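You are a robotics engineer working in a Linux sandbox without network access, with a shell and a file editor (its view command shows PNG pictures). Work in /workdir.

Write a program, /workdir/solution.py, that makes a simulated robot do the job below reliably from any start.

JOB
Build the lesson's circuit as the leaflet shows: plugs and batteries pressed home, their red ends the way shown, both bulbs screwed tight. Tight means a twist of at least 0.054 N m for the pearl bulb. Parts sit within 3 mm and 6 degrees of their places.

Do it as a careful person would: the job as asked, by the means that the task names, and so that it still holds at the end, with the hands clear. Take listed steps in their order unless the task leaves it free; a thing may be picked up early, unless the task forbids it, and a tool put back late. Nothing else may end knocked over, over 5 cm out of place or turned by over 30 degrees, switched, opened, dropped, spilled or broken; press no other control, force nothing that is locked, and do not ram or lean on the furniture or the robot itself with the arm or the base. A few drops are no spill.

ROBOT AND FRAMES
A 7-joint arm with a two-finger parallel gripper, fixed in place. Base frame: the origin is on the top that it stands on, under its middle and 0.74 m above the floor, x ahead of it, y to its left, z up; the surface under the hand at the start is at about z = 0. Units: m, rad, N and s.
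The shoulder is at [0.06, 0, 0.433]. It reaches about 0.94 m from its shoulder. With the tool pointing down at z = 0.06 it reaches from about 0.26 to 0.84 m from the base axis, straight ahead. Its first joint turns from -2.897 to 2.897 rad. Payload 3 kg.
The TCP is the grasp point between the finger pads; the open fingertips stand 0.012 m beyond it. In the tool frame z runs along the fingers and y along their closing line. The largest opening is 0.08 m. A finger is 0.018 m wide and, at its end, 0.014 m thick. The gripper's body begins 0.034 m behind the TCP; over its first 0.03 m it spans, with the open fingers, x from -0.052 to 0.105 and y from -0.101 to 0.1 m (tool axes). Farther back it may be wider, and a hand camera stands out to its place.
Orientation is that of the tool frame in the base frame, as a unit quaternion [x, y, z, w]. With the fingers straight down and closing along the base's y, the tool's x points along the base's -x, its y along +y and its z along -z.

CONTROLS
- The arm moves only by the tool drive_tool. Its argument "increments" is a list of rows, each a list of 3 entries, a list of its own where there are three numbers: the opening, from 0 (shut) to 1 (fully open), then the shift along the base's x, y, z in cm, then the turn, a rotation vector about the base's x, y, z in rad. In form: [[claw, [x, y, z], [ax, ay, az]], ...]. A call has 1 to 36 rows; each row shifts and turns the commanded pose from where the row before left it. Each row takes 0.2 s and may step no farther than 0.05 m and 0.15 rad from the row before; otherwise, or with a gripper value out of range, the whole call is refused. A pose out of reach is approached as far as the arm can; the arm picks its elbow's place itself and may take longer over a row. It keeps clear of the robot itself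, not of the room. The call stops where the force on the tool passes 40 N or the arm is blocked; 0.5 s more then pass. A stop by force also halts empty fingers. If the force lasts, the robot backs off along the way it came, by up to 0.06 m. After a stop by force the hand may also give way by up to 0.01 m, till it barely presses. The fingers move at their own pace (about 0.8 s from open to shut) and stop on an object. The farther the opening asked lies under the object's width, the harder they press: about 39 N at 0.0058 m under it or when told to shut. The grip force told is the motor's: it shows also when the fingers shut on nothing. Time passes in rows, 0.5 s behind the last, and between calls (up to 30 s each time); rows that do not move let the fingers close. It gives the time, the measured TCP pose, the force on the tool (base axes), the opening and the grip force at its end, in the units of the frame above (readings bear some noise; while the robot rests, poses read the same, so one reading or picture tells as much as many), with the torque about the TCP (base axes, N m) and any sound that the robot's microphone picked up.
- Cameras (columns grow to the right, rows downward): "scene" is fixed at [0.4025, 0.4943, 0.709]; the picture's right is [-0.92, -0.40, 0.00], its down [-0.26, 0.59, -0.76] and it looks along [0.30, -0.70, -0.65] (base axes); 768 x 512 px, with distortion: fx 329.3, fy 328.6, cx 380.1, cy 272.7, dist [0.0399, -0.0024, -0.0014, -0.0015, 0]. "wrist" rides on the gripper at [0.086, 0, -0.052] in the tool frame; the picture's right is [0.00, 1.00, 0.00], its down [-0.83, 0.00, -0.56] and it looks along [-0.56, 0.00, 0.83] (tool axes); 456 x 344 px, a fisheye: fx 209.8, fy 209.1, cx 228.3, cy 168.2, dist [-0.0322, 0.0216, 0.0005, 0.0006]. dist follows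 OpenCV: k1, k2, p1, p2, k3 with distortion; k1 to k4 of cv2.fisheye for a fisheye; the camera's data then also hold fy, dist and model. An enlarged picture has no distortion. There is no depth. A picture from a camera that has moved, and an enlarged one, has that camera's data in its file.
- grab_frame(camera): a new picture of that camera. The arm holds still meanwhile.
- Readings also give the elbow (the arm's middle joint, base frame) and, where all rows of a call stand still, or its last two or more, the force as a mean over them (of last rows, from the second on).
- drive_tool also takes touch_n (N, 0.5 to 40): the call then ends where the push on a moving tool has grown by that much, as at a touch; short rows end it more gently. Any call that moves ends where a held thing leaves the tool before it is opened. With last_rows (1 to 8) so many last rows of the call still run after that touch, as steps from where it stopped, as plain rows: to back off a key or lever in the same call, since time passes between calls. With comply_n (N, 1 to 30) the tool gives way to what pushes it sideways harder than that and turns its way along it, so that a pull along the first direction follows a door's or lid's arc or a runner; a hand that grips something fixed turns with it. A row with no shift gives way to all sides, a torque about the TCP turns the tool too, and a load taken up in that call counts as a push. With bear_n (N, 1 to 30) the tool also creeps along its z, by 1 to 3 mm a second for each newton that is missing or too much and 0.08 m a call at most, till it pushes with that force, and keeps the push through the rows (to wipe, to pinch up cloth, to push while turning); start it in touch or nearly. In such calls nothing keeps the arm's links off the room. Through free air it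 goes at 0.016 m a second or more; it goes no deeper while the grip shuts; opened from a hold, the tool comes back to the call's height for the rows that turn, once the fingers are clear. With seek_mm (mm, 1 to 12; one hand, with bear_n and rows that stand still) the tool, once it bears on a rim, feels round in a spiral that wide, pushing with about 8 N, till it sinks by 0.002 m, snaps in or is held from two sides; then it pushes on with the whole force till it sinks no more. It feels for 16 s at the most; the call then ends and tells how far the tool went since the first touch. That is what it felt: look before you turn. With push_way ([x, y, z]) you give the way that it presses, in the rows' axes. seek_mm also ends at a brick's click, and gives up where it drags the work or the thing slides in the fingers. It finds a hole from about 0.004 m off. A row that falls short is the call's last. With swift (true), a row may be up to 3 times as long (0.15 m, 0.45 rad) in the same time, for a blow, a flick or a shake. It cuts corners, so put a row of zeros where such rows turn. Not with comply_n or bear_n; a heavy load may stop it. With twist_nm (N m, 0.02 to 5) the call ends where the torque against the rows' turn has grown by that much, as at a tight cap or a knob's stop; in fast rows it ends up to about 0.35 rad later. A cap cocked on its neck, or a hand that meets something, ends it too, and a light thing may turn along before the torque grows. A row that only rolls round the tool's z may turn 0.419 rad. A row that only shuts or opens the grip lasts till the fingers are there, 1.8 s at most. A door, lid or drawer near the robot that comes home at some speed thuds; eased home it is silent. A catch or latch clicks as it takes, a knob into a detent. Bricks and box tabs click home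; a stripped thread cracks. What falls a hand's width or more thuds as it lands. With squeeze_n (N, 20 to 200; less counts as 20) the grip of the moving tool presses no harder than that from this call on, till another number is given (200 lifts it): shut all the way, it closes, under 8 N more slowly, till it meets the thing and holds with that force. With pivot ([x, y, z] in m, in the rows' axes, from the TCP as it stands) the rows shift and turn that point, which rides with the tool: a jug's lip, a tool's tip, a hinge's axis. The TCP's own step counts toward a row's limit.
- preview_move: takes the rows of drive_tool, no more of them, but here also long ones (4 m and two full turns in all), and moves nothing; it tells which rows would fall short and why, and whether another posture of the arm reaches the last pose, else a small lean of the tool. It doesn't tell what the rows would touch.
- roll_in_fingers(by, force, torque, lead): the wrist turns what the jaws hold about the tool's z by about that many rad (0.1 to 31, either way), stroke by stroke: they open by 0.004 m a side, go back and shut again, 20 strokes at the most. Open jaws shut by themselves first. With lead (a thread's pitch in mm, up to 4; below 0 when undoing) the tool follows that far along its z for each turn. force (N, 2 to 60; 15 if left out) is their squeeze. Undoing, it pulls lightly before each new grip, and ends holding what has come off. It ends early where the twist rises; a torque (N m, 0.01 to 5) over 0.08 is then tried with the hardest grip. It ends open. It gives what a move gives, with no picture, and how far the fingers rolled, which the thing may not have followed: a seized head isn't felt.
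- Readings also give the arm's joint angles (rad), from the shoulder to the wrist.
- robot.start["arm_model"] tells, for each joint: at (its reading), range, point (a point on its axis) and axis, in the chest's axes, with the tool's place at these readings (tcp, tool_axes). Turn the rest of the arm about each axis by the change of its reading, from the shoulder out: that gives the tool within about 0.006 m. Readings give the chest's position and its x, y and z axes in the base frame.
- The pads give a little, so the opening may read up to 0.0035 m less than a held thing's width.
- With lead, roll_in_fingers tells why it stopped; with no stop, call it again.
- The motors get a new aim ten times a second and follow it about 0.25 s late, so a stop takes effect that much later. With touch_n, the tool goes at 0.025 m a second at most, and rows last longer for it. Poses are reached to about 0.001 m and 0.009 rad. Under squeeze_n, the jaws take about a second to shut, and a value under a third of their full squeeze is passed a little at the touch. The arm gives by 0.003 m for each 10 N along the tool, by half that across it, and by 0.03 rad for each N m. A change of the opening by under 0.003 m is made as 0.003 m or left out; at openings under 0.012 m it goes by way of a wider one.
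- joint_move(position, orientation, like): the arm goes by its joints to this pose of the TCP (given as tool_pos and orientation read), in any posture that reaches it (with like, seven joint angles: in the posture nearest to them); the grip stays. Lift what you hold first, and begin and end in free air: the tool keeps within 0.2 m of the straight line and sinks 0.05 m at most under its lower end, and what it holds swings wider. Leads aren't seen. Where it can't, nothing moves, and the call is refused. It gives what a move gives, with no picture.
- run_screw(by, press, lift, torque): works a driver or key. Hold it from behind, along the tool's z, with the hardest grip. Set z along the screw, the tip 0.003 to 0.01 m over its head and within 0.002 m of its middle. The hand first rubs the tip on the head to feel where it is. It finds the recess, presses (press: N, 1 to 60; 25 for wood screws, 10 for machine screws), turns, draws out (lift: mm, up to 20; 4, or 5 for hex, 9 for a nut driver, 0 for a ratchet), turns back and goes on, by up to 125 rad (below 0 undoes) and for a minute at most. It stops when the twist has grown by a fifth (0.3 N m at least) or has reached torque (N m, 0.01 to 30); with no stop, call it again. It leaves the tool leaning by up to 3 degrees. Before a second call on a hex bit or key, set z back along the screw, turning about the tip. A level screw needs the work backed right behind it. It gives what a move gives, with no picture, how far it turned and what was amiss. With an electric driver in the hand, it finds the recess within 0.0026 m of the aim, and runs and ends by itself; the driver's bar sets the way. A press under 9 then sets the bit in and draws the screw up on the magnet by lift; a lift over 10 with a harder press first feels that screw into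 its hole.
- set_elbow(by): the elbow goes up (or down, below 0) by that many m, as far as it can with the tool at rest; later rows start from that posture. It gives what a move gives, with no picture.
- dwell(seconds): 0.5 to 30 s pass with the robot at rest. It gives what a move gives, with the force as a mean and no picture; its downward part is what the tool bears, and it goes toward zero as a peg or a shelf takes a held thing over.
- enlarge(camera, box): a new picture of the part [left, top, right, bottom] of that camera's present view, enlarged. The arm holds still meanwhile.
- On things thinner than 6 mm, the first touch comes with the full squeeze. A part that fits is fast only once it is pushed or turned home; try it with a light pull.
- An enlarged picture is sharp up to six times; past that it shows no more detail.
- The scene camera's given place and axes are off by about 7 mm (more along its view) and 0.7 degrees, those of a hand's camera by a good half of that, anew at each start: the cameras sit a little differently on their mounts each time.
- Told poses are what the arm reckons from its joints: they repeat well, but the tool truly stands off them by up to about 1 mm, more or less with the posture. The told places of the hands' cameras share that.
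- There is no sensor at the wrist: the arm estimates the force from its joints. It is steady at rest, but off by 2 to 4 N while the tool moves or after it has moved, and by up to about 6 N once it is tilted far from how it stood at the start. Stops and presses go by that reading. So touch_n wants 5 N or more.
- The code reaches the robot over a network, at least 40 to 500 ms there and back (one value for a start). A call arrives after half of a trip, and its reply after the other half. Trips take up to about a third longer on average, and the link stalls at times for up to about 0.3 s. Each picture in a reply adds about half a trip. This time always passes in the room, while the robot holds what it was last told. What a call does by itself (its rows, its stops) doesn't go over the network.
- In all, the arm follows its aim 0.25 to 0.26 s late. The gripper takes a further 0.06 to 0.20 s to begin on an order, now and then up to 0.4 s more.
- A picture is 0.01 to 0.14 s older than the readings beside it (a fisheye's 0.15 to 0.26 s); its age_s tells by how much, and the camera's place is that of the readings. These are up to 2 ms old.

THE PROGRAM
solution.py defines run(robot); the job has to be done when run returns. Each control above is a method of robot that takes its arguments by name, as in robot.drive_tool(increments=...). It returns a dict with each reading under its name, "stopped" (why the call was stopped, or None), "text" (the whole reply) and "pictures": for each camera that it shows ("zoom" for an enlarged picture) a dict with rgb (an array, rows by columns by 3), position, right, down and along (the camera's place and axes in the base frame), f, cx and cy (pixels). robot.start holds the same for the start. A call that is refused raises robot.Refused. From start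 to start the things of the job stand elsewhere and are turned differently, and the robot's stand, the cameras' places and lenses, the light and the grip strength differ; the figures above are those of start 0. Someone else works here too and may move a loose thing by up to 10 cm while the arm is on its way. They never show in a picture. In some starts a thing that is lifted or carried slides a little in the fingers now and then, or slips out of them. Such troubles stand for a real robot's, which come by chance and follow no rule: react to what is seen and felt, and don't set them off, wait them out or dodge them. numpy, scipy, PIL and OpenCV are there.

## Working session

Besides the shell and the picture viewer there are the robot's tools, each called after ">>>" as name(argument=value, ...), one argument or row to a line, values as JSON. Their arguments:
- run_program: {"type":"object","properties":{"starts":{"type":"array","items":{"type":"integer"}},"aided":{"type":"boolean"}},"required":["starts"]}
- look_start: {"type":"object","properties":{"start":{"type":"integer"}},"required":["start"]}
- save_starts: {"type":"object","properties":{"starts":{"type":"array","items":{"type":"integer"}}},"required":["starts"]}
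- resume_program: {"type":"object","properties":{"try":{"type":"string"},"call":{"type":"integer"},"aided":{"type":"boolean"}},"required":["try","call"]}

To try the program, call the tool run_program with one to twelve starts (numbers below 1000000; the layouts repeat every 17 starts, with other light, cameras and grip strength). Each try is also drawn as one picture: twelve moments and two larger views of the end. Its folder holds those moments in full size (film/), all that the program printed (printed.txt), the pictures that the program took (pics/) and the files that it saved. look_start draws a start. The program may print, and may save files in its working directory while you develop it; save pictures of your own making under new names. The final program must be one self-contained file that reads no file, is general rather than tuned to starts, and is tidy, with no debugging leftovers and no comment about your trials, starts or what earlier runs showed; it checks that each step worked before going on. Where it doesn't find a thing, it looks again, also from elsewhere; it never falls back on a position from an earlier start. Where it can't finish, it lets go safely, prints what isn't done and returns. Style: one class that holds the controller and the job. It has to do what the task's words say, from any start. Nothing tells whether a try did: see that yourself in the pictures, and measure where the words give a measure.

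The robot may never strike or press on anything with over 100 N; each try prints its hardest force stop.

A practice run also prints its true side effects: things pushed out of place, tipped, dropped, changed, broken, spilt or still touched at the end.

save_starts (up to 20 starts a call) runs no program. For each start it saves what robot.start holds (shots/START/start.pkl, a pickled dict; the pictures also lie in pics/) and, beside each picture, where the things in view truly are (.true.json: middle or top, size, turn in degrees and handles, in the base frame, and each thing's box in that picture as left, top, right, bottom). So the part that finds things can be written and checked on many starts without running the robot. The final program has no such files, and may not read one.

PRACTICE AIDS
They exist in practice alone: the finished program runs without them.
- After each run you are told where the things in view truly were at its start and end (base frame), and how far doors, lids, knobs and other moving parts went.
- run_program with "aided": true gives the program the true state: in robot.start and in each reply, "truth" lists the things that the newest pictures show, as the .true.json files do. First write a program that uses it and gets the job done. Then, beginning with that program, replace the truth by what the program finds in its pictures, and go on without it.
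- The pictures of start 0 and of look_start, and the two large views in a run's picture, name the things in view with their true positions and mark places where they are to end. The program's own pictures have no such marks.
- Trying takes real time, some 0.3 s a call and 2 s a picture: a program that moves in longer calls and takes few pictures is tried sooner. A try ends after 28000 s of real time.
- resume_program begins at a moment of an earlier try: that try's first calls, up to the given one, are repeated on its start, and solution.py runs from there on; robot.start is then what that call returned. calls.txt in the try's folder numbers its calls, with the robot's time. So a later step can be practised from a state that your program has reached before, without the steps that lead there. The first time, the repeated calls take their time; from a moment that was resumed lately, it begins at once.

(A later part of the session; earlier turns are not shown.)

```bash
cd /workdir && cat src/a_geometry.py src/b_models.py
```

```text
"""Builds the lesson circuit: eleven plugs, two bulbs and two batteries, in the leaflet's order."""
import heapq
import itertools
from contextlib import suppress
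from types import SimpleNamespace

import cv2
import numpy as np
from scipy import ndimage
from scipy.spatial.transform import Rotation

# ---------------------------------------------------------------- poses and boxes

X, Y, Z = np.eye(3)
MM = 0.001
DEG = np.pi / 180


def turn(axis, angle=1.0):
    return Rotation.from_rotvec(np.asarray(axis, float) * angle).as_matrix()


def pose(place=(0, 0, 0), axes=None):
    T = np.eye(4)
    T[:3, 3] = place
    if axes is not None:
        T[:3, :3] = axes
    return T


def spun(axis, angle):
    return pose(axes=turn(axis, angle))


def flat(x, y, z, yaw=0.0):
    return pose((x, y, z), turn(Z, yaw))


def inverse(T):
    return pose(-T[:3, :3].T @ T[:3, 3], T[:3, :3].T)


def apply(T, points):
    return np.asarray(points, float) @ T[:3, :3].T + T[:3, 3]


def moved(T, shift):
    return pose(T[:3, 3] + shift, T[:3, :3])


def nudged(T, step):
    """T shifted by step[:3] and turned about its own origin by step[3:], both in base axes."""
    return pose(T[:3, 3] + step[:3], turn(step[3:]) @ T[:3, :3])


def difference(T, start):
    """The step for which nudged(start, step) is T."""
    return np.r_[T[:3, 3] - start[:3, 3], Rotation.from_matrix(T[:3, :3] @ start[:3, :3].T).as_rotvec()]


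def unit(v):
    return v / np.maximum(np.linalg.norm(v, axis=-1, keepdims=True), 1e-12)


def span(x, y, z):
    """A box, as (pose, half sizes), from its extents in mm."""
    limits = np.sort(np.array([x, y, z], float)) * MM
    return pose(limits.mean(1)), (limits[:, 1] - limits[:, 0]) / 2


def placed(T, boxes):
    return [(T @ frame, half) for frame, half in boxes]


def stacked(boxes):
    return np.array([b[0] for b in boxes]), np.array([b[1] for b in boxes])


def point_gaps(points, frames, halves):
    """Signed distance of every point to every box."""
    local = np.einsum('...bi,bij->...bj', points[..., None, :] - frames[:, :3, 3], frames[:, :3, :3])
    out = np.abs(local) - halves
    return np.linalg.norm(np.maximum(out, 0), axis=-1) + np.minimum(out.max(-1), 0)


def pair_gaps(A, a, B, b):
    """Gap between paired boxes along their best separating axis."""
    R = A[:, :3, :3].transpose(0, 2, 1) @ B[:, :3, :3]
    t = np.einsum('nji,nj->ni', A[:, :3, :3], B[:, :3, 3] - A[:, :3, 3])
    M = np.abs(R)
    own = np.abs(t) - a - np.einsum('nij,nj->ni', M, b)
    other = np.abs(np.einsum('nij,ni->nj', R, t)) - b - np.einsum('nij,ni->nj', M, a)
    i, j = [1, 2, 0], [2, 0, 1]
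    cross = (np.abs(t[:, j, None] * R[:, i] - t[:, i, None] * R[:, j])
             - a[:, i, None] * M[:, j] - a[:, j, None] * M[:, i]
             - b[:, None, i] * M[:, :, j] - b[:, None, j] * M[:, :, i])
    length = np.sqrt(np.maximum(1 - R ** 2, 1e-12))
    cross = np.where(length > 0.05, cross / length, -1.0)
    return np.maximum(np.maximum(own.max(1), other.max(1)), cross.max((1, 2)))


def box_gaps(poses, boxes, room, cap=0.03):
    """Gap, up to cap, between the room and each of the boxes when they ride on each of the poses."""
    frames, halves = stacked(boxes)
    frames = np.asarray(poses)[:, None] @ frames
    near = point_gaps(frames[..., :3, 3], *room) - np.linalg.norm(halves, axis=1)[:, None] < cap
    n, k, b = np.nonzero(near)
    gaps = np.full(frames.shape[:2], cap)
    if len(n):
        np.minimum.at(gaps, (n, k), pair_gaps(frames[n, k], halves[k], room[0][b], room[1][b]))
    return gaps


def hidden(points, eye, frames, halves):
    """Which of the points a box hides from the eye."""
    start = np.einsum('bi,bij->bj', eye - frames[:, :3, 3], frames[:, :3, :3])
    way = np.einsum('ni,bij->nbj', points - eye, frames[:, :3, :3])
    way = np.where(np.abs(way) < 1e-9, 1e-9, way)
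    first, second = (-halves - start) / way, (halves - start) / way
    enter, leave = np.minimum(first, second).max(2), np.maximum(first, second).min(2)
    return ((enter < leave) & (enter > 0) & (enter < 0.995)).any(1)


# ---------------------------------------------------------------- the arm and its hand

SHOULDER = np.array([0.06, 0.0, 0.433])
UPPER_ARM, FOREARM, ELBOW_OFFSET = 0.316, 0.384, 0.0825
LINKS = [(0, 0, 0), (0, 0, -90), (0, UPPER_ARM, 90), (ELBOW_OFFSET, 0, 90),
         (-ELBOW_OFFSET, FOREARM, -90), (0, 0, 90), (0.088, 0, 90)]
JOINT_SIGN = np.array([1, 1, 1, -1, 1, -1, 1.0])
JOINT_ZERO = np.array([0, 0, 0, 0, 0, np.pi, np.pi / 4])
JOINT_RANGE = np.array([[-2.8, 2.8], [-1.68, 1.68], [-2.8, 2.8], [0.58, 3.0], [-2.8, 2.8], [-0.53, 2.3], [-3.6, 2.03]])
FLANGE_TO_TOOL = flat(0, 0, 0.207, 135 * DEG)

# Balls that cover the links: link, then middle and radius in mm.
BALLS = np.array([
    (0, 0, 0, -310, 66), (0, 0, 0, -270, 70), (0, 0, 0, -230, 64), (0, 0, 0, -190, 60), (0, 0, 0, -140, 60),
    (0, 0, -30, -80, 60), (0, 0, -72, 0, 60), (1, 0, 0, 72, 60), (1, 0, 0, 0, 60), (1, 0, -80, 30, 60),
    (1, 0, -150, 0, 60), (2, 0, 0, -90, 60), (2, 40, 30, -40, 60), (2, 82, 55, 0, 60), (3, 0, 0, 55, 60),
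    (3, -40, 40, 30, 60), (3, -82, 100, 0, 60), (4, 0, 0, -220, 60), (4, 0, 60, -160, 45), (4, 0, 85, -100, 35),
    (4, 0, 85, -50, 40), (4, 0, 75, 0, 55), (4, 0, 30, 0, 52), (5, 0, 0, 5, 52), (5, 45, 15, 0, 52),
    (5, 88, 35, 0, 48), (5, 88, -10, 0, 46), (6, 0, 0, 70, 47), (6, 42, 42, 80, 38)])
TRUNK, WRIST, SWINGING = slice(0, 12), slice(18, None), slice(10, None)

HAND_BODY = [span((-21, 21), (-101, 101), (-45, -34)), span((-26, 26), (-104, 104), (-60, -45)),
             span((-32, 32), (-104, 104), (-128, -60)), span((-53, -30), (-22, 22), (-86, -44)),
             (pose((0.0935, 0, -0.0675), turn(Y, -34 * DEG)), np.array([15, 18, 13]) * MM),
             (pose((0.055, 0, -0.087), turn(Y, -20 * DEG)), np.array([32, 10, 7]) * MM)]
STAND = [span((-200, 143), (-139, 221), (68, 101)), span((-100, 60), (-96, 96), (100, 240)),
         span((-210, -120), (130, 220), (100, 1000))]
DOWNWARD = np.diag([-1.0, 1.0, -1.0])
FULL_OPENING = 0.08
HAND_MARGIN = 0.014  # The robot keeps its hand this much farther from its trunk than the boxes and balls would.


def fingers(opening):
    """Boxes of both fingers; the first two are the tips."""
    g = opening / 2 / MM
    return [span((-w, w), (side * (g + inner), side * (g + outer)), z)
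            for w, inner, outer, z in ((9, 0, 14.5, (-7, 12)), (10, 4, 21, (-16, -7)), (11, 10, 27, (-34, -16)))
            for side in (1, -1)]


def link(index, angle):
    a, d, twist = LINKS[index]
    c, s, ct, st = np.cos(angle), np.sin(angle), np.cos(twist * DEG), np.sin(twist * DEG)
    T = np.zeros(np.shape(angle) + (4, 4))
    T[..., 0, 0], T[..., 0, 1], T[..., 0, 3], T[..., 3, 3] = c, -s, a, 1
    T[..., 1, 0], T[..., 1, 1], T[..., 1, 2], T[..., 1, 3] = s * ct, c * ct, -st, -st * d
    T[..., 2, 0], T[..., 2, 1], T[..., 2, 2], T[..., 2, 3] = s * st, c * st, ct, ct * d
    return T


def link_frames(joints):
    """Frames of the seven links and, last, of the tool."""
    angles = np.asarray(joints) * JOINT_SIGN + JOINT_ZERO
    frames = [pose(SHOULDER)]
    for i in range(7):
        frames.append(frames[-1] @ link(i, angles[..., i]))
    return np.stack(frames[1:] + [frames[-1] @ FLANGE_TO_TOOL], -3)


def postures(tool, last=None):
    """All joint angles that give the tool's pose, for a sweep of the last joint."""
    last = (np.linspace(*JOINT_RANGE[6], 110) if last is None else last) + JOINT_ZERO[6]
    sixth = tool @ inverse(FLANGE_TO_TOOL) @ np.linalg.inv(link(6, last))
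    back = np.einsum('nji,nj->ni', sixth[:, :3, :3], SHOULDER - sixth[:, :3, 3])
    upper, fore = np.hypot(UPPER_ARM, ELBOW_OFFSET), np.hypot(FOREARM, ELBOW_OFFSET)
    with np.errstate(invalid='ignore', divide='ignore'):
        elbow = (np.arccos((upper ** 2 + fore ** 2 - (back ** 2).sum(1)) / (2 * upper * fore))
                 + np.arctan2(UPPER_ARM, ELBOW_OFFSET) + np.arctan2(FOREARM, ELBOW_OFFSET) - 2 * np.pi)
        across = ELBOW_OFFSET * (1 - np.cos(elbow)) - UPPER_ARM * np.sin(elbow)
        along = ELBOW_OFFSET * np.sin(elbow) - UPPER_ARM * np.cos(elbow) - FOREARM
        roll = np.arcsin(back[:, 2] / across)
    good = np.tile(np.nonzero(np.isfinite(roll))[0], 2)
    roll = np.where(np.arange(len(good)) < len(good) // 2, roll[good], np.pi - roll[good])
    pitch = np.arctan2(along[good], across[good] * np.cos(roll)) - np.arctan2(back[good, 1], back[good, 0])
    lower = link(3, elbow[good]) @ link(4, roll) @ link(5, pitch)
    R = sixth[good, :3, :3] @ lower[:, :3, :3].transpose(0, 2, 1)
    angles = np.vstack([np.column_stack([np.arctan2(s * R[:, 1, 2], s * R[:, 0, 2]),
                                         s * np.arccos(np.clip(R[:, 2, 2], -1, 1)),
                                         np.arctan2(s * R[:, 2, 1], -s * R[:, 2, 0]),
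                                         elbow[good], roll, pitch, last[good]]) for s in (1, -1)])
    middle = JOINT_RANGE.mean(1)
    joints = ((angles - JOINT_ZERO) * JOINT_SIGN - middle + np.pi) % (2 * np.pi) - np.pi + middle
    return joints[((joints >= JOINT_RANGE[:, 0]) & (joints <= JOINT_RANGE[:, 1])).all(1)]


def nearest_posture(tool, joints):
    """The posture for the tool's pose that is closest to the given one, or None."""
    sweep = np.r_[np.linspace(-0.1, 0.1, 81), np.linspace(-1, 1, 100)]
    found = postures(tool, joints[6] + sweep)
    return found[np.argmin(((found - joints) ** 2).sum(1))] if len(found) else None


def strain(joints):
    """Grows near the joints' limits and with an awkward elbow or wrist."""
    room = np.minimum(joints - JOINT_RANGE[:, 0], JOINT_RANGE[:, 1] - joints)
    return 1.5 * np.exp(-room / 0.1).sum(-1) + 0.3 * joints[..., 2] ** 2 + 0.1 * joints[..., 4] ** 2


def arm_gaps(joints, room):
    """Least gap of the links to the room, and of wrist and hand to the arm's own trunk."""
    frames = link_frames(joints)
    own = frames[:, BALLS[:, 0]]
    middles = np.einsum('nkij,kj->nki', own[..., :3, :3], BALLS[:, 1:4] * MM) + own[..., :3, 3]
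    radii = BALLS[:, 4] * MM
    to_room = (point_gaps(middles[:, SWINGING], *room).min(2) - radii[SWINGING]).min(1)
    apart = np.linalg.norm(middles[:, WRIST, None] - middles[:, None, TRUNK], axis=-1)
    to_wrist = (apart - radii[WRIST, None] - radii[TRUNK]).min((1, 2))
    trunk = np.einsum('nki,nij->nkj', middles[:, TRUNK] - frames[:, 7, None, :3, 3], frames[:, 7, :3, :3])
    to_hand = (point_gaps(trunk, *stacked(HAND_BODY + fingers(FULL_OPENING)[:2])).min(2) - radii[TRUNK]).min(1)
    return np.minimum(to_room, np.minimum(to_wrist, to_hand - HAND_MARGIN))


# ---------------------------------------------------------------- what the things look like (sizes in mm)

# A paint: its place in the chroma plane, how far it may fade or deepen, and its range of log brightness.
PAINTS = {name: np.array(values, np.float32) for name, values in dict(
    blue=(-0.33, -0.072, 0.45, 1.2, -0.5, 1.0), navy=(-0.18, -0.025, 0.5, 1.15, -1.0, 0.05),
    green=(-0.06, 0.24, 0.35, 1.3, -0.8, 1.0), yellow=(0.34, 0.1, 0.55, 1.25, -0.6, 1.0),
    orange=(0.44, -0.04, 0.58, 1.25, -0.5, 1.0), red=(0.38, -0.2, 0.35, 1.8, -0.8, 1.0),
    wood=(0.15, 0.005, 0.65, 1.6, -0.6, 1.0), brass=(0.2, 0.07, 0.4, 1.6, -0.3, 1.0),
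    black=(-0.03, -0.01, -1.5, 1.2, -2.2, -0.15), grey=(-0.04, -0.005, -0.5, 1.2, -0.35, 0.55),
    white=(-0.02, 0.0, -1.5, 1.2, 0.3, 1.3), steel=(-0.03, 0.0, -2.0, 2.0, -0.4, 1.3),
    hole=(0.1, 0.0, 0.0, 2.0, -2.2, -0.3)).items()}


def block(paint, half, bevel, middle=(0, 0, 0)):
    """A convex solid: a box with rounded edges."""
    corner = unit(np.array([c for c in itertools.product(range(4), repeat=3) if sum(c) == 3], float))
    signs = np.array(list(itertools.product((-1, 1), repeat=3)))
    points = (signs[:, None] * (np.subtract(half, bevel) + bevel * corner)).reshape(-1, 3) + middle
    core = (pose(np.multiply(middle, MM)), (np.array(half) - 0.4 * bevel - 0.1) * MM)
    return SimpleNamespace(points=points * MM, paint=PAINTS[paint], core=core)


def lathe(paint, profile, frame=np.eye(4)):
    """A convex solid turned about z from (radius, height) pairs."""
    angles = np.linspace(0, 2 * np.pi, 20, endpoint=False)
    points = np.array([(r * np.cos(a), r * np.sin(a), z) for r, z in profile for a in angles]) * MM
    radius = max(r for r, _ in profile)
    heights = [z for r, z in profile if r > 0.7 * radius]
    side = (-0.62 * radius, 0.62 * radius)
    core = placed(frame, [span(side, side, (min(heights) + 0.2, max(heights) - 0.2))])[0]
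    return SimpleNamespace(points=apply(frame, points), paint=PAINTS[paint], core=core)


def bounds(solid):
    return span(*np.c_[solid.points.min(0), solid.points.max(0)] / MM)


def along(ring, spacing):
    """Evenly spaced points on a closed polygon, and the polygon's direction at each."""
    sides = np.roll(ring, -1, 0) - ring
    ends = np.cumsum(np.linalg.norm(sides[:, :2], axis=1))
    count = max(4, int(ends[-1] / spacing))
    places = (np.arange(count) + 0.5) * ends[-1] / count
    k = np.searchsorted(ends, places)
    share = (ends[k] - places) / np.linalg.norm(sides[k, :2], axis=1)
    return ring[k] + (1 - share[:, None]) * sides[k], sides[k]


def mark(paint, corners, height, spacing=2.0, frame=np.eye(4)):
    """The border of a flat printed shape, as rows of point, direction, facing and paint."""
    points, ways = along(np.c_[corners, np.full(len(corners), height)], spacing)
    rest = np.tile(np.r_[frame[:3, 2], paint], (len(points), 1))
    return np.c_[apply(frame, points * MM), unit(ways) @ frame[:3, :3].T, rest]


def oblong(x, y):
    (left, right), (low, high) = sorted(x), sorted(y)
    return np.array([(left, low), (right, low), (right, high), (left, high)], float)


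def disc(x, y, radius):
    angles = np.linspace(0, 2 * np.pi, 48, endpoint=False)
    return np.c_[x + radius * np.cos(angles), y + radius * np.sin(angles)]


def shape(solids, marks=(), spacing=2 * MM):
    return SimpleNamespace(solids=solids, marks=np.vstack([np.zeros((0, 15)), *marks]), spacing=spacing,
                           cores=[solid.core for solid in solids])


PANEL_TOP, RACK_TOP = 26 * MM, 22 * MM
PIN_OFFSET = 19
ROWS, COLUMNS = (87, 29, -29, -87), (-88, 0, 88)
SOCKETS = [(-108, ROWS[0]), (108, ROWS[0])] + [(x, y) for y in ROWS[1:] for x in COLUMNS]
HOLDERS = [(-34, ROWS[0]), (34, ROWS[0])]
POSTS = [flat(x * MM, (ROWS[0] - 10 * way) * MM, PANEL_TOP, way * np.pi / 2) for x in (0, -53, 53) for way in (1, -1)]
RINGS = np.array([(x + side * PIN_OFFSET, y) for x, y in SOCKETS for side in (-1, 1)])


def walls(slab):
    """Frames on a board's walls at which the fingertips may push it, along their x."""
    x, y, top = slab.points.max(0)
    return [flat(0, 0, top - 12 * MM, k * np.pi / 2) @ flat(-depth, aside * MM, 0)
            for k, depth in enumerate((x, y, x, y)) for aside in range(-60, 61, 20)]


def panel_model():
    marks = [mark(PAINTS['brass'], disc(x, y, 5), 26.5) for x, y in RINGS]
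    holders = [block(paint, half, 0.5, (x + shift, y, 26 + half[2])) for x, y in HOLDERS for paint, shift, half in (
        ('red', -28.25, (2, 8, 8)), ('black', -19, (3, 10, 7)), ('black', 19, (3, 10, 7)), ('black', 28.25, (2, 8, 8)))]
    slab = block('white', (160, 120, 13), 0.5, (0, 0, 13))
    return SimpleNamespace(shape=shape([slab, *holders], marks, 6 * MM), top=PANEL_TOP, handles=POSTS + walls(slab),
                           boxes=[bounds(solid) for solid in (slab, *holders)])


def rack_model(sockets, bulb_holes=(), cradles=()):
    marks = [mark(PAINTS['hole'], disc(x + side * PIN_OFFSET, y, 2.8), 22, 1.2) for x, y in sockets for side in (-1, 1)]
    marks += [mark(PAINTS['hole'], disc(x, y, 5), 22, 1.5) for x, y in bulb_holes]
    posts = [span((x + side * 16, x + side * 23), (y - 13, y + 13), (22, 28)) for x, y in cradles for side in (-1, 1)]
    slab = block('wood', (100, 130, 11), 0.5, (0, 0, 11))
    return SimpleNamespace(shape=shape([slab], marks, 6 * MM), top=RACK_TOP, boxes=[bounds(slab), *posts],
                           handles=walls(slab), sockets=sockets, bulb_holes=bulb_holes, cradles=cradles)


PANEL = panel_model()
RACKS = [rack_model([(x, y) for x in (-46, 46) for y in (-95, -31.7, 31.7, 95)]),
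         rack_model([(-46, -95), (-46, -31.7), (-46, 31.7)], [(46, -95), (46, -31.7)], [(46, 31.7), (0, 95)])]

# The leaflet, from the middle of its foot; the walls and the lab stand, from where the panel stood at first.
LEAFLET_WIDTH, LEAFLET_LEAN = 424, spun(X, -30 * DEG)
LEAFLET_BOXES = placed(LEAFLET_LEAN, [span((-217, 217), (-1, 40), (0, 310))])
SURROUNDINGS = [span((-2000, 2000), (340, 1000), (0, 2000)), span((760, 1000), (-2000, 2000), (0, 2000)),
                span((570, 760), (190, 340), (0, 600))]


def grips(width, closing, approach, angles, seats, cost=0.0, middle=(0, 0, 0)):
    """Tool poses in a thing's frame. A seat is where the gripped middle sits between the pads, x and z, and a cost."""
    tools, costs = [], []
    for angle, side, (x, z, extra) in itertools.product(angles, (1, -1), seats):
        ahead = turn(closing, angle * DEG) @ approach
        axes = np.column_stack([np.cross(side * closing, ahead), side * closing, ahead])
        tools.append(pose(np.multiply(middle, MM), axes) @ pose((-x * MM, 0, -z * MM)))
        costs.append(cost + extra)
    return SimpleNamespace(width=width * MM, tools=np.array(tools), costs=np.array(costs))


def presses(width, top):
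    """Tool poses with the fingertips just over a thing's top. A leaning hand bears on the centre line with its edge."""
    family = grips(width, X, -Z, range(-50, 51, 5), [(0, 13, 0.0)], middle=(0, 0, top))
    for k, tool in enumerate(family.tools):
        lean = round(tool[2, 0], 3)
        family.tools[k] = tool @ pose((8 * MM * np.sign(lean), 0, 0))
        family.costs[k] = 1.5 * (lean != 0) + 8 * lean ** 2
    return family


def pushes():
    """Tool poses with the shut fingers just over the ground, behind a thing that is to be pushed along x."""
    tools, costs = [], []
    for k, lean, aside, room in itertools.product(range(4), (0, -20, 20), (-10, -5, 0, 5, 10), (1.5, 4, 8)):
        place = (-(9, 14.5)[k % 2] - room, aside, 14 + abs(lean) / (8, 4)[k % 2])
        tools.append(pose(np.multiply(place, MM), turn(Y, lean * DEG) @ turn(Z, k * np.pi / 2) @ DOWNWARD))
        costs.append(0.3 * (k % 2) + 0.05 * abs(lean) + 0.1 * abs(aside) + 0.1 * room)
    return SimpleNamespace(tools=np.array(tools), costs=np.array(costs))


PUSHES = pushes()
PLUG_SEATS = [(0, 6, 0.0), (0, 9.5, 0.15), (0, 13, 0.8)]
BY_ENDS = grips(54, X, -Z, range(-180, 180, 5), PLUG_SEATS)
OFF_CENTRE = grips(54, X, -Z, (-100, -90, -80, 80, 90, 100), [(x, 6, abs(x) / 4) for x in (-7, -4, 4, 7)])
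BY_SIDES = grips(22, Y, -Z, range(-50, 51, 10), PLUG_SEATS[:2], 0.3)
BY_FACES = [grips(20, Z, side * Y, range(-40, 41, 20), PLUG_SEATS[:2], 0.3) for side in (1, -1)]
BY_CORNERS = [grips(20, Z, side * Y, (-25, -12, 0, 12, 25), [(0, 9, 0.0)], 2.0, (x, -7.5 * side, 0))
              for side in (1, -1) for x in (-20.5, 20.5)]
ON_TOP = presses(17, 10)


def plug(name, paint, ink, lines, knob=(), red_end=False):
    """A plug in its own frame: x along it, away from a red end, and z from the pins to its top."""
    body = block(paint, (27, 11, 10), 2)
    pins = [lathe('steel', [(0.8, -25), (2, -23), (2, -10)], pose((x * MM, 0, 0))) for x in (-PIN_OFFSET, PIN_OFFSET)]
    blurred_ink = np.r_[PAINTS[paint][:2], -0.5, 1.2, ink]
    marks = [mark(blurred_ink, oblong(x, y), 10.4) for x, y in lines]
    rough = [body]
    if red_end:
        marks.append(mark(PAINTS['red'], oblong((-25, -14), (-9, 9)), 10.4))
        marks += [mark(PAINTS['red'], oblong((-27, -16.5), (-7.5, 7.5)), 11, frame=spun(X, a * DEG)) for a in (-90, 90)]
        rough.append(block('red', (5.5, 11, 10), 2, (-21.5, 0, 0)))
    ends = [np.eye(4), spun(Z, np.pi)]
    return SimpleNamespace(
        name=name, paint=PAINTS[paint], shape=shape([body, *pins, *knob], marks), rough=shape(rough, spacing=3 * MM),
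        boxes=[bounds(solid) for solid in (body, *knob, *pins)],
        attitudes=[turn(Z, yaw * DEG) @ turn(Y, pitch * DEG) @ turn(X, roll * DEG)
                   for yaw in range(0, 360 if red_end else 180, 10) for pitch in (0, -25, 25) for roll in (0, 45)],
        rests=[(Y, 0, 11), (-Y, 0, 11), (Z, 0, 10), (-Z, 0, 10)],
        twins=[end @ spun(X, k * np.pi / 2) for end in ends[:1 + red_end] for k in range(4)],
        alike=ends[:2 - red_end], grips=[BY_ENDS, OFF_CENTRE, BY_SIDES] + BY_CORNERS + ([] if knob else BY_FACES),
        slips=[(1, 0.3, 0.003), (2, 2, 0.03), (4, 4, 0.15)],
        fastening=ON_TOP, squeeze=200, home=36 * MM, entry=7 * MM, rim=15 * MM)


DARK, LIGHT = (-2.2, 0.3), (0.1, 1.3)
LEADS = [((-23, -10), (-0.8, 0.8)), ((10, 23), (-0.8, 0.8))]
LINE = [((-23, 23), (-0.8, 0.8))]
FRAME = [((-10, 10), (3.8, 5)), ((-10, 10), (-5, -3.8)), ((-10, -8.8), (-5, 5)), ((8.8, 10), (-5, 5))]
BULB_SOCKET = [lathe('steel', [(7.5, 10), (7.5, 20)])]
BUTTON = [lathe('steel', [(8, 10), (8, 13.5)]), lathe('black', [(6.3, 13.5), (6.3, 18), (5.3, 19)])]
DOME = [lathe('green', [(5, 10), (5, 15), (4.4, 17.6), (2.6, 19.4), (0, 20)])]
LINK = plug('link', 'black', LIGHT, LINE)
FUSE = plug('fuse', 'orange', DARK, LINE + FRAME)
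RESISTOR = plug('resistor', 'blue', LIGHT, LEADS + FRAME)
SWITCH = plug('push switch', 'red', LIGHT, LEADS, BUTTON)
DIODE = plug('diode', 'green', LIGHT, LEADS[1:], DOME, red_end=True)
BUZZER = plug('buzzer', 'grey', DARK, LEADS[1:], [lathe('black', [(8.5, 10), (8.5, 16.3), (7.8, 17.2)])], red_end=True)
WHITE_LAMP = plug('white lamp', 'white', DARK, LEADS, BULB_SOCKET)
YELLOW_LAMP = plug('yellow lamp', 'yellow', DARK, LEADS, BULB_SOCKET)


def battery():
    """A battery along x, its red end toward -x."""
    frame = spun(Y, np.pi / 2)
    cell = shape([lathe('red', [(7, -24), (7, -11)], frame), lathe('navy', [(7, -11), (7, 25)], frame)])
    return SimpleNamespace(
        name='battery', paint=PAINTS['navy'], shape=cell, rough=cell, boxes=[span((-25, 25), (-6.5, 6.5), (-6.5, 6.5))],
        attitudes=[turn(Z, yaw * DEG) for yaw in range(0, 360, 10)], rests=[(X, 90, 7.2)], twins=[np.eye(4)],
        alike=[spun(X, angle * DEG) for angle in range(0, 360, 4)], squeeze=200,
        grips=[grips(14, Y, -Z, [0], [(0, 6, 0.0), (0, 8.5, 0.5)]),
               grips(14, Y, -Z, [-30, -20, -10, 10, 20, 30], [(0, 8.5, 0.0)], 2.0),
               grips(50, X, -Z, [0], [(x, 7.5, abs(x) / 3) for x in (0, -4, 4, -7, 7)], 3.0)],
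        slips=[(4, 4, 0.15)] * 2, fastening=presses(0, 7), home=37 * MM, entry=None, rim=12 * MM)


def bulb():
    """A bulb about the middle of its glass, its thread toward -z."""
    glass = lathe('white', [(8.4 * np.sin(a), 8.6 * np.cos(a)) for a in np.arange(0, 120, 18) * DEG] + [(5.3, -10.5)])
    whole = shape([glass, lathe('steel', [(4.7, -10.5), (4.7, -17.8), (2.5, -19.3)])], spacing=MM)
    families = [grips(16.8, X, -Z, range(0, 125, 5), [(0, 3.8, 0.0), (0, 8.5, 0.3), (5, 8.3, 0.6), (-5, 8.3, 0.6)])]
    down, points = turn(X, 79 * DEG) @ -Z, np.vstack([solid.points for solid in whole.solids]) / MM
    seats = [(x, 7.5, x * x / 8) for x in range(-6, 7, 2)]
    for slant in range(-60, 61, 10):
        closing = turn(down, slant * DEG) @ np.cross(down, X)
        ends = points[[np.argmin(points @ closing), np.argmax(points @ closing)]]
        families.append(grips(round(np.ptp(ends @ closing)), closing, down, (-12, 0, 12), seats,
                              2.0 + (slant / 35) ** 2, ends.mean(0)))
    return SimpleNamespace(
        name='bulb', paint=PAINTS['white'], shape=whole, rough=whole,
        boxes=[span((-7.5, 7.5), (-7.5, 7.5), (-8, 8)), span((-4.5, 4.5), (-4.5, 4.5), (-19, -8))],
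        attitudes=[np.eye(3)] + [turn(Z, yaw * DEG) @ turn(Y, 79 * DEG) for yaw in range(0, 360, 20)],
        rests=[(Z, 79, 8.3), (Z, 0, 10.3)], twins=[np.eye(4)],
        alike=[spun(Z, angle * DEG) for angle in range(0, 360, 10)], squeeze=25, slips=[(4, 0.3, 0.01)] * 2,
        grips=families, fastening=grips(16.8, X, -Z, [0], [(0, 3.8, 0.0)]), home=66.4 * MM, entry=4.3 * MM, rim=9 * MM)


BATTERY, BULB = battery(), bulb()
KINDS = [SWITCH, FUSE, LINK, WHITE_LAMP, YELLOW_LAMP, RESISTOR, DIODE, BUZZER, BULB, BATTERY]

# The leaflet's steps, each from left to right. Every red end points left.
LESSON = [[(SWITCH, SOCKETS[0]), (FUSE, SOCKETS[1])],
          [(LINK, SOCKETS[2]), (WHITE_LAMP, SOCKETS[3]), (YELLOW_LAMP, SOCKETS[4])],
          [(RESISTOR, SOCKETS[5]), (DIODE, SOCKETS[6]), (LINK, SOCKETS[7])],
          [(RESISTOR, SOCKETS[8]), (BUZZER, SOCKETS[9]), (LINK, SOCKETS[10])],
          [(BULB, SOCKETS[3]), (BULB, SOCKETS[4])],
          [(BATTERY, HOLDERS[0]), (BATTERY, HOLDERS[1])]]
```

```bash
cd /workdir && cat src/c_vision.py
```

```text
# ---------------------------------------------------------------- pictures

def lens_pixels(lens, points):
    """Pixels in a camera's plain picture of points given in its own frame."""
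    matrix = np.array([[lens['f'], 0, lens['cx']], [0, lens.get('fy', lens['f']), lens['cy']], [0, 0, 1]])
    bend = cv2.fisheye.projectPoints if lens.get('model') == 'fisheye' else cv2.projectPoints
    pixels = bend(points.reshape(-1, 1, 3), np.zeros(3), np.zeros(3), matrix, lens.get('dist', np.zeros(4)))[0]
    return pixels.reshape(-1, 2)


def camera_pose(picture):
    axes = np.column_stack([picture[name] for name in ('right', 'down', 'along')])
    return pose(picture['position'], Rotation.from_matrix(axes).as_matrix())


def as_view(picture, gain, fix, blinds):
    """An enlarged picture, with its colours balanced and its camera's place corrected."""
    image = cv2.GaussianBlur(picture['rgb'].astype(np.float32) * np.float32(gain), (0, 0), 0.7)
    return SimpleNamespace(image=image, eye=camera_pose(picture) @ fix, focal=picture['f'], blinds=blinds,
                           centre=np.array([picture['cx'], picture['cy']]) - 0.5)


def project(view, points):
    local = (points - view.eye[:3, 3]) @ view.eye[:3, :3]
    return local[..., :2] / np.maximum(local[..., 2:], MM) * view.focal + view.centre


def on_level(view, pixels, height):
    """The points of the given height that the pixels show."""
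    pixels = np.asarray(pixels, float)
    rays = np.concatenate([(pixels - view.centre) / view.focal, np.ones_like(pixels[..., :1])], -1) @ view.eye[:3, :3].T
    return view.eye[:3, 3] + rays * (height - view.eye[2, 3]) / np.minimum(rays[..., 2:], -0.05)


def inside(view, pixels, margin=3):
    return ((pixels > margin) & (pixels < np.array(view.image.shape[1::-1]) - 1 - margin)).all(-1)


def sample(image, pixels):
    return cv2.remap(image, pixels.astype(np.float32), None, cv2.INTER_LINEAR, borderMode=cv2.BORDER_REPLICATE)


def from_above(view, frame, reach, height, cell=MM):
    """The level of the given height as seen in the view: its colours, its points, and which of them are in view."""
    x, y = np.meshgrid(np.arange(-reach[0], reach[0], cell), np.arange(-reach[1], reach[1], cell))
    points = apply(frame, np.dstack([x, y, 0 * x]))
    points[..., 2] = height
    pixels = project(view, points)
    return sample(view.image, pixels), points, inside(view, pixels)


def tints(colours):
    red, green, blue = colours[..., 0], colours[..., 1], colours[..., 2]
    total = red + green + blue + 0.12
    return (red - blue) / total, (2 * green - red - blue) / (1.73 * total), np.log(total)


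def likeness(tint, paint):
    """From 0 to 1: how well the tints go with the paint."""
    (a, b, level), (u, v, pale, deep, dark, bright) = tint, np.moveaxis(paint, -1, 0)
    share = np.clip((a * u + b * v) / (u * u + v * v), pale, deep)
    off = ((a - share * u) ** 2 + (b - share * v) ** 2) / 0.03 ** 2 + ((level - np.clip(level, dark, bright)) / 0.2) ** 2
    return 1 / (1 + off * off / 4)


def blobs(mask, smallest, largest):
    """The pixels, as column and row, of each connected patch whose area lies within the limits."""
    count, labels, stats, _ = cv2.connectedComponentsWithStats(mask.astype(np.uint8))
    return [np.argwhere(labels == k)[:, ::-1] for k in range(1, count) if smallest <= stats[k, 4] <= largest]


# ---------------------------------------------------------------- fitting shapes to pictures

def outline(model, T, eye, blinds=()):
    """Points on the edges of the model that the eye sees, their outward normals and the paints within them."""
    own = apply(inverse(T), eye)
    ahead = unit(-own)
    right = unit(np.cross(ahead, np.eye(3)[np.argmin(np.abs(ahead))]))
    basis = np.array([right, np.cross(ahead, right)])
    rows = [model.marks[np.einsum('ni,ni->n', unit(own - model.marks[:, :3]), model.marks[:, 6:9]) > 0.2]]
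    for solid in model.solids:
        rays = solid.points - own
        seen = rays @ basis.T * np.linalg.norm(own) / np.maximum(rays @ ahead, MM)[:, None]
        hull = cv2.convexHull(seen.astype(np.float32) * 1000, clockwise=True, returnPoints=False)[:, 0]
        points, ways = along(np.c_[seen, solid.points][hull], model.spacing)
        rows.append(np.c_[points[:, 2:], ways[:, 2:], np.zeros((len(ways), 3)), np.tile(solid.paint, (len(ways), 1))])
    rows = np.vstack(rows)
    points = apply(T, rows[:, :3])
    normals = unit(np.cross(points - eye, rows[:, 3:6] @ T[:3, :3].T))
    clear = ~hidden(points, eye, *stacked(placed(T, model.cores) + list(blinds)))
    return points[clear], normals[clear], rows[clear, 9:].astype(np.float32)


def find_edges(view, model, T, reach, blinds):
    """For each point of the model's outline, the offset to the likeliest edge in the view and its quality."""
    points, normals, paints = outline(model, T, view.eye[:3, 3], view.blinds + blinds)
    shown = inside(view, project(view, points))
    points, normals, paints = points[shown], normals[shown], paints[shown]
    if not len(points):
        return points, normals, np.zeros(0), np.zeros(0), np.zeros(0)
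    pixel = (points - view.eye[:3, 3]) @ view.eye[:3, 2] / view.focal
    step = np.maximum(0.8 * pixel, reach / 10)
    count = int(2 * reach / step.min()) + 5
    offsets = step[:, None] * np.arange(-count, count + 1)
    colours = sample(view.image, project(view, points[:, None] + offsets[..., None] * normals[:, None]))
    like = likeness(tints(colours), paints[:, None])
    slope = np.linalg.norm(colours[:, 2:] - colours[:, :-2], axis=-1) / (colours.mean((1, 2)) + 0.2)[:, None]
    before, here, after = slope[:, 1:-3], slope[:, 2:-2], slope[:, 3:-1]
    offsets = offsets[:, 3:-3] + step[:, None] * np.clip((after - before) / (4 * here - 2 * after - 2 * before + 1e-6), -1, 1)
    within, beyond = np.maximum(like[:, :-6], like[:, 1:-5]), np.minimum(like[:, 6:], like[:, 5:-1])
    quality = (here >= np.maximum(before, after)) * here ** 2 / (here ** 2 + 0.06 ** 2) * (0.3 + 0.7 * within)
    merit = quality * (1.4 - beyond) * here ** 0.3 * np.exp(-0.5 * (offsets / np.maximum(reach, step[:, None])) ** 2)
    best = np.arange(len(points)), merit.argmax(1)
    return points, normals, offsets[best], quality[best], pixel


def fit(model, T, views, reaches, slack, axes=np.eye(3), blinds=(), expected=None, calibrate=False):
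    """Moves the pose till the model's edges lie on the views' edges; returns it and each edge point's support.

    The slack is the spread, along and about the axes, round the expected pose. Several views may each be off a
    little. With calibrate, the error that their cameras have in common is found and taken out of them.
    """
    expected = T if expected is None else expected
    wobble = 0.5 * MM if len(views) > 1 else 1e-6
    prior = np.diag(1 / np.r_[slack, np.repeat([0.01, 0.02] if calibrate else [1e-6, 1e-6], 3), [wobble] * 3 * len(views)])
    prior[:6, :6] = prior[:6, :6] @ np.kron(np.eye(2), axes.T)
    shifts = np.zeros((len(views), 3))
    for reach in np.multiply(reaches, MM):
        found = []
        for k, view in enumerate(views):
            seen, R = moved(T, shifts[k]), view.eye[:3, :3]
            points, normals, offsets, qualities, pixel = find_edges(view, model, seen, reach, list(blinds))
            rows = np.c_[normals, np.cross(points - seen[:3, 3], normals), -normals @ R,
                         np.cross(normals, points - view.eye[:3, 3]) @ R, np.kron(np.eye(len(views))[k], normals)]
            found.append((rows, offsets, qualities, 0.2 * MM + 0.6 * pixel))
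        rows, offsets, qualities, spreads = map(np.concatenate, zip(*found))
        pull = prior @ np.r_[difference(expected, T), np.zeros(6), -shifts.ravel()]
        step = np.zeros(len(prior))
        for width in (1.0, 0.6, 0.3):
            scale = np.maximum(spreads, width * reach)
            weights = np.sqrt(qualities) / (1 + ((offsets - rows @ step) / scale) ** 2) / (2 * scale)
            system = np.vstack([rows * weights[:, None], prior])
            step = np.linalg.solve(system.T @ system, system.T @ np.r_[offsets * weights, pull])
        T, shifts = nudged(T, step[:6]), shifts + step[12:].reshape(-1, 3)
        for view in views if calibrate else ():
            view.eye = view.eye @ nudged(np.eye(4), step[6:12])
    return T, qualities * np.exp(-0.5 * ((offsets - rows @ step) / (1.5 * spreads)) ** 2)


def merit(found):
    return (found[1] - 0.4).sum()


def agreement(found):
    return found[1].sum() / max(len(found[1]), 40)


def painted(kind, T, views):
    """From 0 to 1: whether each of the thing's paints shows where it should."""
    shares = []
    for solid in kind.rough.solids:
        middle = solid.points.mean(0)
        points = apply(T, middle + np.array([0.3, 0.55, 0.8])[:, None, None] * (solid.points - middle))
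        shares.append(max(likeness(tints(sample(view.image, project(view, points))), solid.paint).mean() for view in views))
    return min(1.0, min(shares) / 0.2)


LOOSE = (0.02, 0.02, 0.02, 0.5, 0.5, 0.5)
RESTING = (0.02, 0.02, 0.7 * MM, 0.004, 0.004, 0.5)


# ---------------------------------------------------------------- finding things

def spot_panel(view):
    """The panel's rough pose from the pattern of its brass rings, or None."""
    middle = on_level(view, np.array(view.image.shape[1::-1]) / 2, PANEL_TOP)
    colours, points, shown = from_above(view, pose(middle), (0.35, 0.35), PANEL_TOP)
    blueness = np.log(colours[..., 2] + 0.05) - np.log(colours[..., :2].mean(-1) + 0.05)
    brass = cv2.GaussianBlur(blueness, (0, 0), 7) - cv2.GaussianBlur(blueness, (0, 0), 2.5)
    spots = points[shown & (brass > 0.05) & (brass == ndimage.maximum_filter(brass, 25))]
    spots = spots[:, 0] + 1j * spots[:, 1]
    rings = (RINGS[:, 0] + 1j * RINGS[:, 1]) * MM
    best = (0, None, None)
    for first, second in itertools.permutations(spots, 2):
        if abs(abs(second - first) - 2 * PIN_OFFSET * MM) < 3 * MM:
            trials = first + (second - first) / abs(second - first) * (rings - rings[::2, None])
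            misses = np.abs(trials[..., None] - spots)
            votes = np.exp(-(misses.min(2) / 0.008) ** 2).sum(1)
            if votes.max() > best[0]:
                best = (votes.max(), misses[votes.argmax()].min(1) < 0.01, spots[misses[votes.argmax()].argmin(1)])
    votes, good, found = best
    if votes < 15:
        return None
    yaw = np.angle(np.vdot(rings[good] - rings[good].mean(), found[good] - found[good].mean()))
    place = found[good].mean() - rings[good].mean() * np.exp(1j * yaw)
    return flat(place.real, place.imag, 0, yaw)


def edge_maps(view, tolerance):
    """For each of eight directions, how sharp an edge across it lies within the tolerance; stacked one below another."""
    level = cv2.blur(view.image.mean(2), (15, 15)) + 0.2
    dx, dy = (cv2.Sobel(view.image, -1, *order, scale=0.2) for order in ((1, 0), (0, 1)))
    xx, xy, yy = (cv2.blur((a * b).sum(2), (3, 3)) / level ** 2 for a, b in ((dx, dx), (dx, dy), (dy, dy)))
    size = 2 * int(tolerance) + 1
    window = cv2.getStructuringElement(cv2.MORPH_ELLIPSE, (size, size))
    maps = []
    for angle in np.arange(8, dtype=np.float32) * np.float32(np.pi / 4):
        across = (xx - yy) * np.cos(angle) + 2 * xy * np.sin(angle)
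        sharp = np.maximum(across / (xx + yy + 0.07 ** 2), 0) ** 2
        maps.append(cv2.blur(cv2.dilate(sharp, window), (size, size)))
    return np.vstack(maps)


def ground(points, boards):
    """The height of the table or the board under each point."""
    heights = np.zeros(np.shape(points)[:-1])
    for board in boards:
        over = (np.abs(apply(inverse(board.pose), points)[..., :2]) < board.kind.boxes[0][1][:2]).all(-1)
        heights = np.where(over, board.kind.top, heights)
    return heights


def settled(kind, T, boards):
    """The nearest pose in which the thing rests on what is under it."""
    def tip(rest):
        return np.arccos(np.clip(T[2, :3] @ rest[0], -1, 1)) - rest[1] * DEG
    rest = min(kind.rests, key=lambda rest: abs(tip(rest)))
    axes = turn(unit(np.cross(T[:3, :3] @ rest[0], Z)), tip(rest)) @ T[:3, :3]
    return pose((*T[:2, 3], ground(T[:3, 3], boards) + rest[2] * MM), axes)


def guesses(kind, views, near, boards, taken):
    """The likeliest rough poses of a kind of thing close to a point: those at rest, and any."""
    steps = np.arange(-24, 25, 3) * MM
    places = np.array(list(itertools.product(near[0] + steps, near[1] + steps, np.array([0, 10, 19, -9]) * MM)))
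    lifts = places[:, 2].copy()
    places[:, 2] = ground(places, boards) + kind.rests[0][2] * MM + lifts
    free = np.all([places[:, 2] > 5 * MM] + [np.linalg.norm(places - other, axis=1) > 0.013 for other in taken], 0)
    places, lifts = places[free], lifts[free]
    scores = np.zeros((len(kind.attitudes), len(places)))
    paints = np.array([solid.paint for solid in kind.rough.solids])
    for view in views:
        eye, down = view.eye[:3, 3], np.array([0, len(view.image)])
        depth, depths = (near - eye) @ view.eye[:3, 2], (places - eye) @ view.eye[:3, 2]
        edges, tint = edge_maps(view, 1.5 * MM * view.focal / depth), tints(view.image)
        colours = np.vstack([cv2.blur(likeness(tint, paint), (5, 5)) for paint in paints])
        middles, scales = project(view, places)[:, None], (depth / depths)[:, None, None]
        for k, attitude in enumerate(kind.attitudes):
            points, normals, within = outline(kind.rough, pose(near, attitude), eye)
            pixels = project(view, points)
            outward = project(view, points + 2.5 * MM * normals) - pixels
            at = middles + (pixels - project(view, near)) * scales
            direction = np.round(np.arctan2(outward[:, 1], outward[:, 0]) / (np.pi / 8))[:, None] % 8 * down
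            layer = np.abs(within[:, None] - paints).sum(2).argmin(1)[:, None] * down
            score = (sample(edges, at + direction) + 0.6 * sample(colours, at + (layer - outward))
                     - 0.3 * sample(colours, at + (layer + outward)))
            scores[k] += (score * inside(view, at)).mean(1)
    level = np.array([np.allclose(settled(kind, pose(axes=R), [])[:3, :3], R, atol=0.01) for R in kind.attitudes])
    return [[pose(places[table[k].argmax()], kind.attitudes[k]) for k in np.argsort(-table.max(1))[:4]]
            for table in (scores * level[:, None] * (lifts == 0), scores)]


def locate(kind, views, near, boards, blinds, taken=()):
    """The best fit of a kind of thing close to a point; one at rest is preferred to one that leans."""
    def refine(model, T, reaches, resting):
        start = settled(kind, T, boards) if resting else T
        return fit(model, start, views, reaches, RESTING if resting else LOOSE, blinds=blinds)

    best = []
    for resting, starts in zip((True, False), guesses(kind, views, near, boards, taken)):
        rough = sorted((refine(kind.rough, T, (3, 2, 1.5, 1), resting) for T in starts), key=merit)
        starts = [T @ twin for T, _ in rough[-1:] for twin in kind.twins] + [T for T, _ in best]
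        best.append(max((refine(kind.shape, T, (2, 1.2, 0.8, 0.5), resting) for T in starts), key=merit))
    lying, leaning = best
    off = difference(leaning[0], settled(kind, leaning[0], boards))
    if abs(off[2]) < 5 * MM and np.linalg.norm(off[3:]) < 7 * DEG:
        return max(lying, refine(kind.shape, leaning[0], (2, 1.2, 0.8, 0.5), True), key=merit)
    return leaning if merit(leaning) > merit(lying) + 0.12 * abs(merit(lying)) + 4 else lying


def conviction(kind, found, views):
    """How surely a fit shows that kind of thing; edges that it would have hidden from view count against it."""
    edges = sum(len(outline(kind.shape, found[0], view.eye[:3, 3])[0]) for view in views)
    return (merit(found) - 0.2 * (edges - len(found[1]))) / np.sqrt(edges + 1) * painted(kind, found[0], views)


def identify(views, near, boards, blinds, taken):
    """The part that lies close to a point, away from the places taken, or None."""
    around = [tints(from_above(view, pose(near), (0.035, 0.035), near[2])[0]) for view in views]
    slabs, parts = stacked([placed(board.pose, board.kind.boxes)[0] for board in boards]), []
    for kind in KINDS:
        if min((likeness(tint, kind.paint) > 0.5).sum() for tint in around) > 100:
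            found = locate(kind, views, near, boards, blinds, taken)
            if (all(np.linalg.norm(found[0][:3, 3] - other) > 0.012 for other in taken)
                    and box_gaps([found[0]], kind.boxes[:1], slabs).min() > -4 * MM):
                parts.append(new_part(kind, found[0], conviction(kind, found, views)))
    return max((part for part in parts if part.conviction > 1.3), key=lambda part: part.conviction, default=None)


def new_part(kind, T, sureness, place=None):
    return SimpleNamespace(kind=kind, pose=T, conviction=sureness, place=place, done=False)


def spot_racks(view, frame):
    """Rough poses of the wooden rectangles that the view shows whole."""
    colours, points, shown = from_above(view, frame, (0.3, 0.3), RACK_TOP, 2 * MM)
    wood = cv2.morphologyEx((shown & (likeness(tints(colours), PAINTS['wood']) > 0.5)).astype(np.uint8),
                            cv2.MORPH_OPEN, np.ones((4, 4)))
    found = []
    for blob in blobs(wood, 7000, 16000):
        corners = cv2.boxPoints(cv2.minAreaRect(points[blob[:, 1], blob[:, 0], :2].astype(np.float32)))
        short, long = sorted(np.diff(corners[:3], axis=0), key=np.linalg.norm)
        if np.allclose(np.linalg.norm([short, long], axis=1), (0.2, 0.26), atol=0.025):
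            found.append(flat(*corners.mean(0), 0, np.arctan2(short[1], short[0])))
    return found


def spot_leaflet(view, panel):
    """The middle of the leaflet's foot behind the panel: the nearest long line at which the table turns into paper."""
    best, foot = 0.0, panel @ flat(0, 0.13, 0)
    for yaw in np.arange(-15, 15.1, 0.5) * DEG:
        colours, _, shown = from_above(view, panel @ flat(0, 0.19, 0, yaw), (0.08, 0.07), 0)
        level = np.log(colours.sum(2) + 0.12)
        rise = np.percentile((level[4:] - level[:-4]) * (shown[4:] & shown[:-4]), 30, axis=1)
        if rise.max() > best:
            row = np.argmax(rise > 0.6 * rise.max())
            best, foot = rise.max(), panel @ flat(0, 0.19, 0, yaw) @ flat(0, row * MM - 0.069, 0)
    x, z = np.meshgrid(np.arange(-360, 361), np.arange(4, 100, 2))
    pixels = project(view, apply(foot @ LEAFLET_LEAN, np.dstack([x, 0 * x, z]) * MM))
    level = ndimage.median_filter(np.percentile(np.log(sample(view.image, pixels).sum(2) + 0.12), 90, axis=0), 21)
    shown = inside(view, pixels).mean(0) > 0.5
    rise = (level[8:] - level[:-8]) * (shown[8:] & shown[:-8])
    left = np.argmax(rise[:-LEAFLET_WIDTH] - rise[LEAFLET_WIDTH:])
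    return foot @ flat((x[0, left + 4] + LEAFLET_WIDTH / 2) * MM, 0, 0)


def strangers(view, frame, reach, boards, blinds):
    """What stands out from the table and the boards: a mask of small things, one of bulky ones, and their points."""
    def disk(size):
        return cv2.getStructuringElement(cv2.MORPH_ELLIPSE, (size, size))

    def tidy(mask, *steps):
        for operation, size in steps:
            mask = cv2.morphologyEx(mask.astype(np.uint8), operation, disk(size))
        return mask > 0

    colours, points, shown = from_above(view, frame, reach, RACK_TOP, 2 * MM)
    shown &= ~hidden(points.reshape(-1, 3), view.eye[:3, 3], *stacked(view.blinds + blinds)).reshape(shown.shape)
    tint, heights = tints(colours), ground(points, boards)
    like = {name: likeness(tint, paint) > 0.5 for name, paint in PAINTS.items()}
    vivid = shown & np.any([like[name] for name in ('blue', 'navy', 'green', 'yellow', 'orange', 'red')], 0) & ~like['wood']
    neutral = shown & (np.hypot(tint[0], tint[1]) < 0.07)
    rim = tidy(heights > 0, (cv2.MORPH_GRADIENT, 5))
    dark = neutral & (cv2.morphologyEx(tint[2], cv2.MORPH_BLACKHAT, disk(25)) > 0.5) & (tint[2] < 0.1)
    pale = neutral & (cv2.morphologyEx(tint[2], cv2.MORPH_TOPHAT, disk(17)) > 0.12)
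    bulky = np.zeros_like(vivid)
    for blob in blobs(tidy(vivid, (cv2.MORPH_CLOSE, 3), (cv2.MORPH_OPEN, 3)), 1400, np.inf):
        bulky[blob[:, 1], blob[:, 0]] = True
    mask = vivid | dark | (pale & (heights < PANEL_TOP)) | (neutral & (heights == RACK_TOP) & ~rim)
    return tidy(mask & ~tidy(bulky, (cv2.MORPH_DILATE, 5)), (cv2.MORPH_CLOSE, 3), (cv2.MORPH_OPEN, 4)), bulky, points


def likeliest(chart, things, boards, tried):
    """The most thing-like spot of a chart that no known thing explains: its score and its point.

    The spots tried so far come with the share of its score that each keeps.
    """
    mask = chart.mask.astype(np.float32)
    pixels = project(chart.view, chart.points)
    known = np.zeros(chart.view.image.shape[:2], np.uint8)
    for thing in things:
        outer = apply(thing.pose, np.vstack([solid.points for solid in thing.kind.shape.solids]))
        cv2.fillConvexPoly(known, cv2.convexHull(np.clip(project(chart.view, outer), -9999, 9999).astype(np.int32)), 1)
    mask *= cv2.dilate(sample(known, pixels), np.ones((5, 5))) == 0
    score = cv2.GaussianBlur(mask, (0, 0), 3) + cv2.GaussianBlur(mask, (0, 0), 6) - cv2.GaussianBlur(mask, (0, 0), 14)
    beside = point_gaps(chart.points, *stacked([placed(board.pose, board.kind.boxes)[0] for board in boards]))
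    score *= np.where((beside < 0.045).sum(-1) > 1, 0.25, 1.0)
    for point, share in tried:
        score[np.linalg.norm(chart.points[..., :2] - point[:2], axis=-1) < 0.018] *= share
    peak = np.unravel_index(score.argmax(), score.shape)
    return score[peak], chart.points[peak]
```

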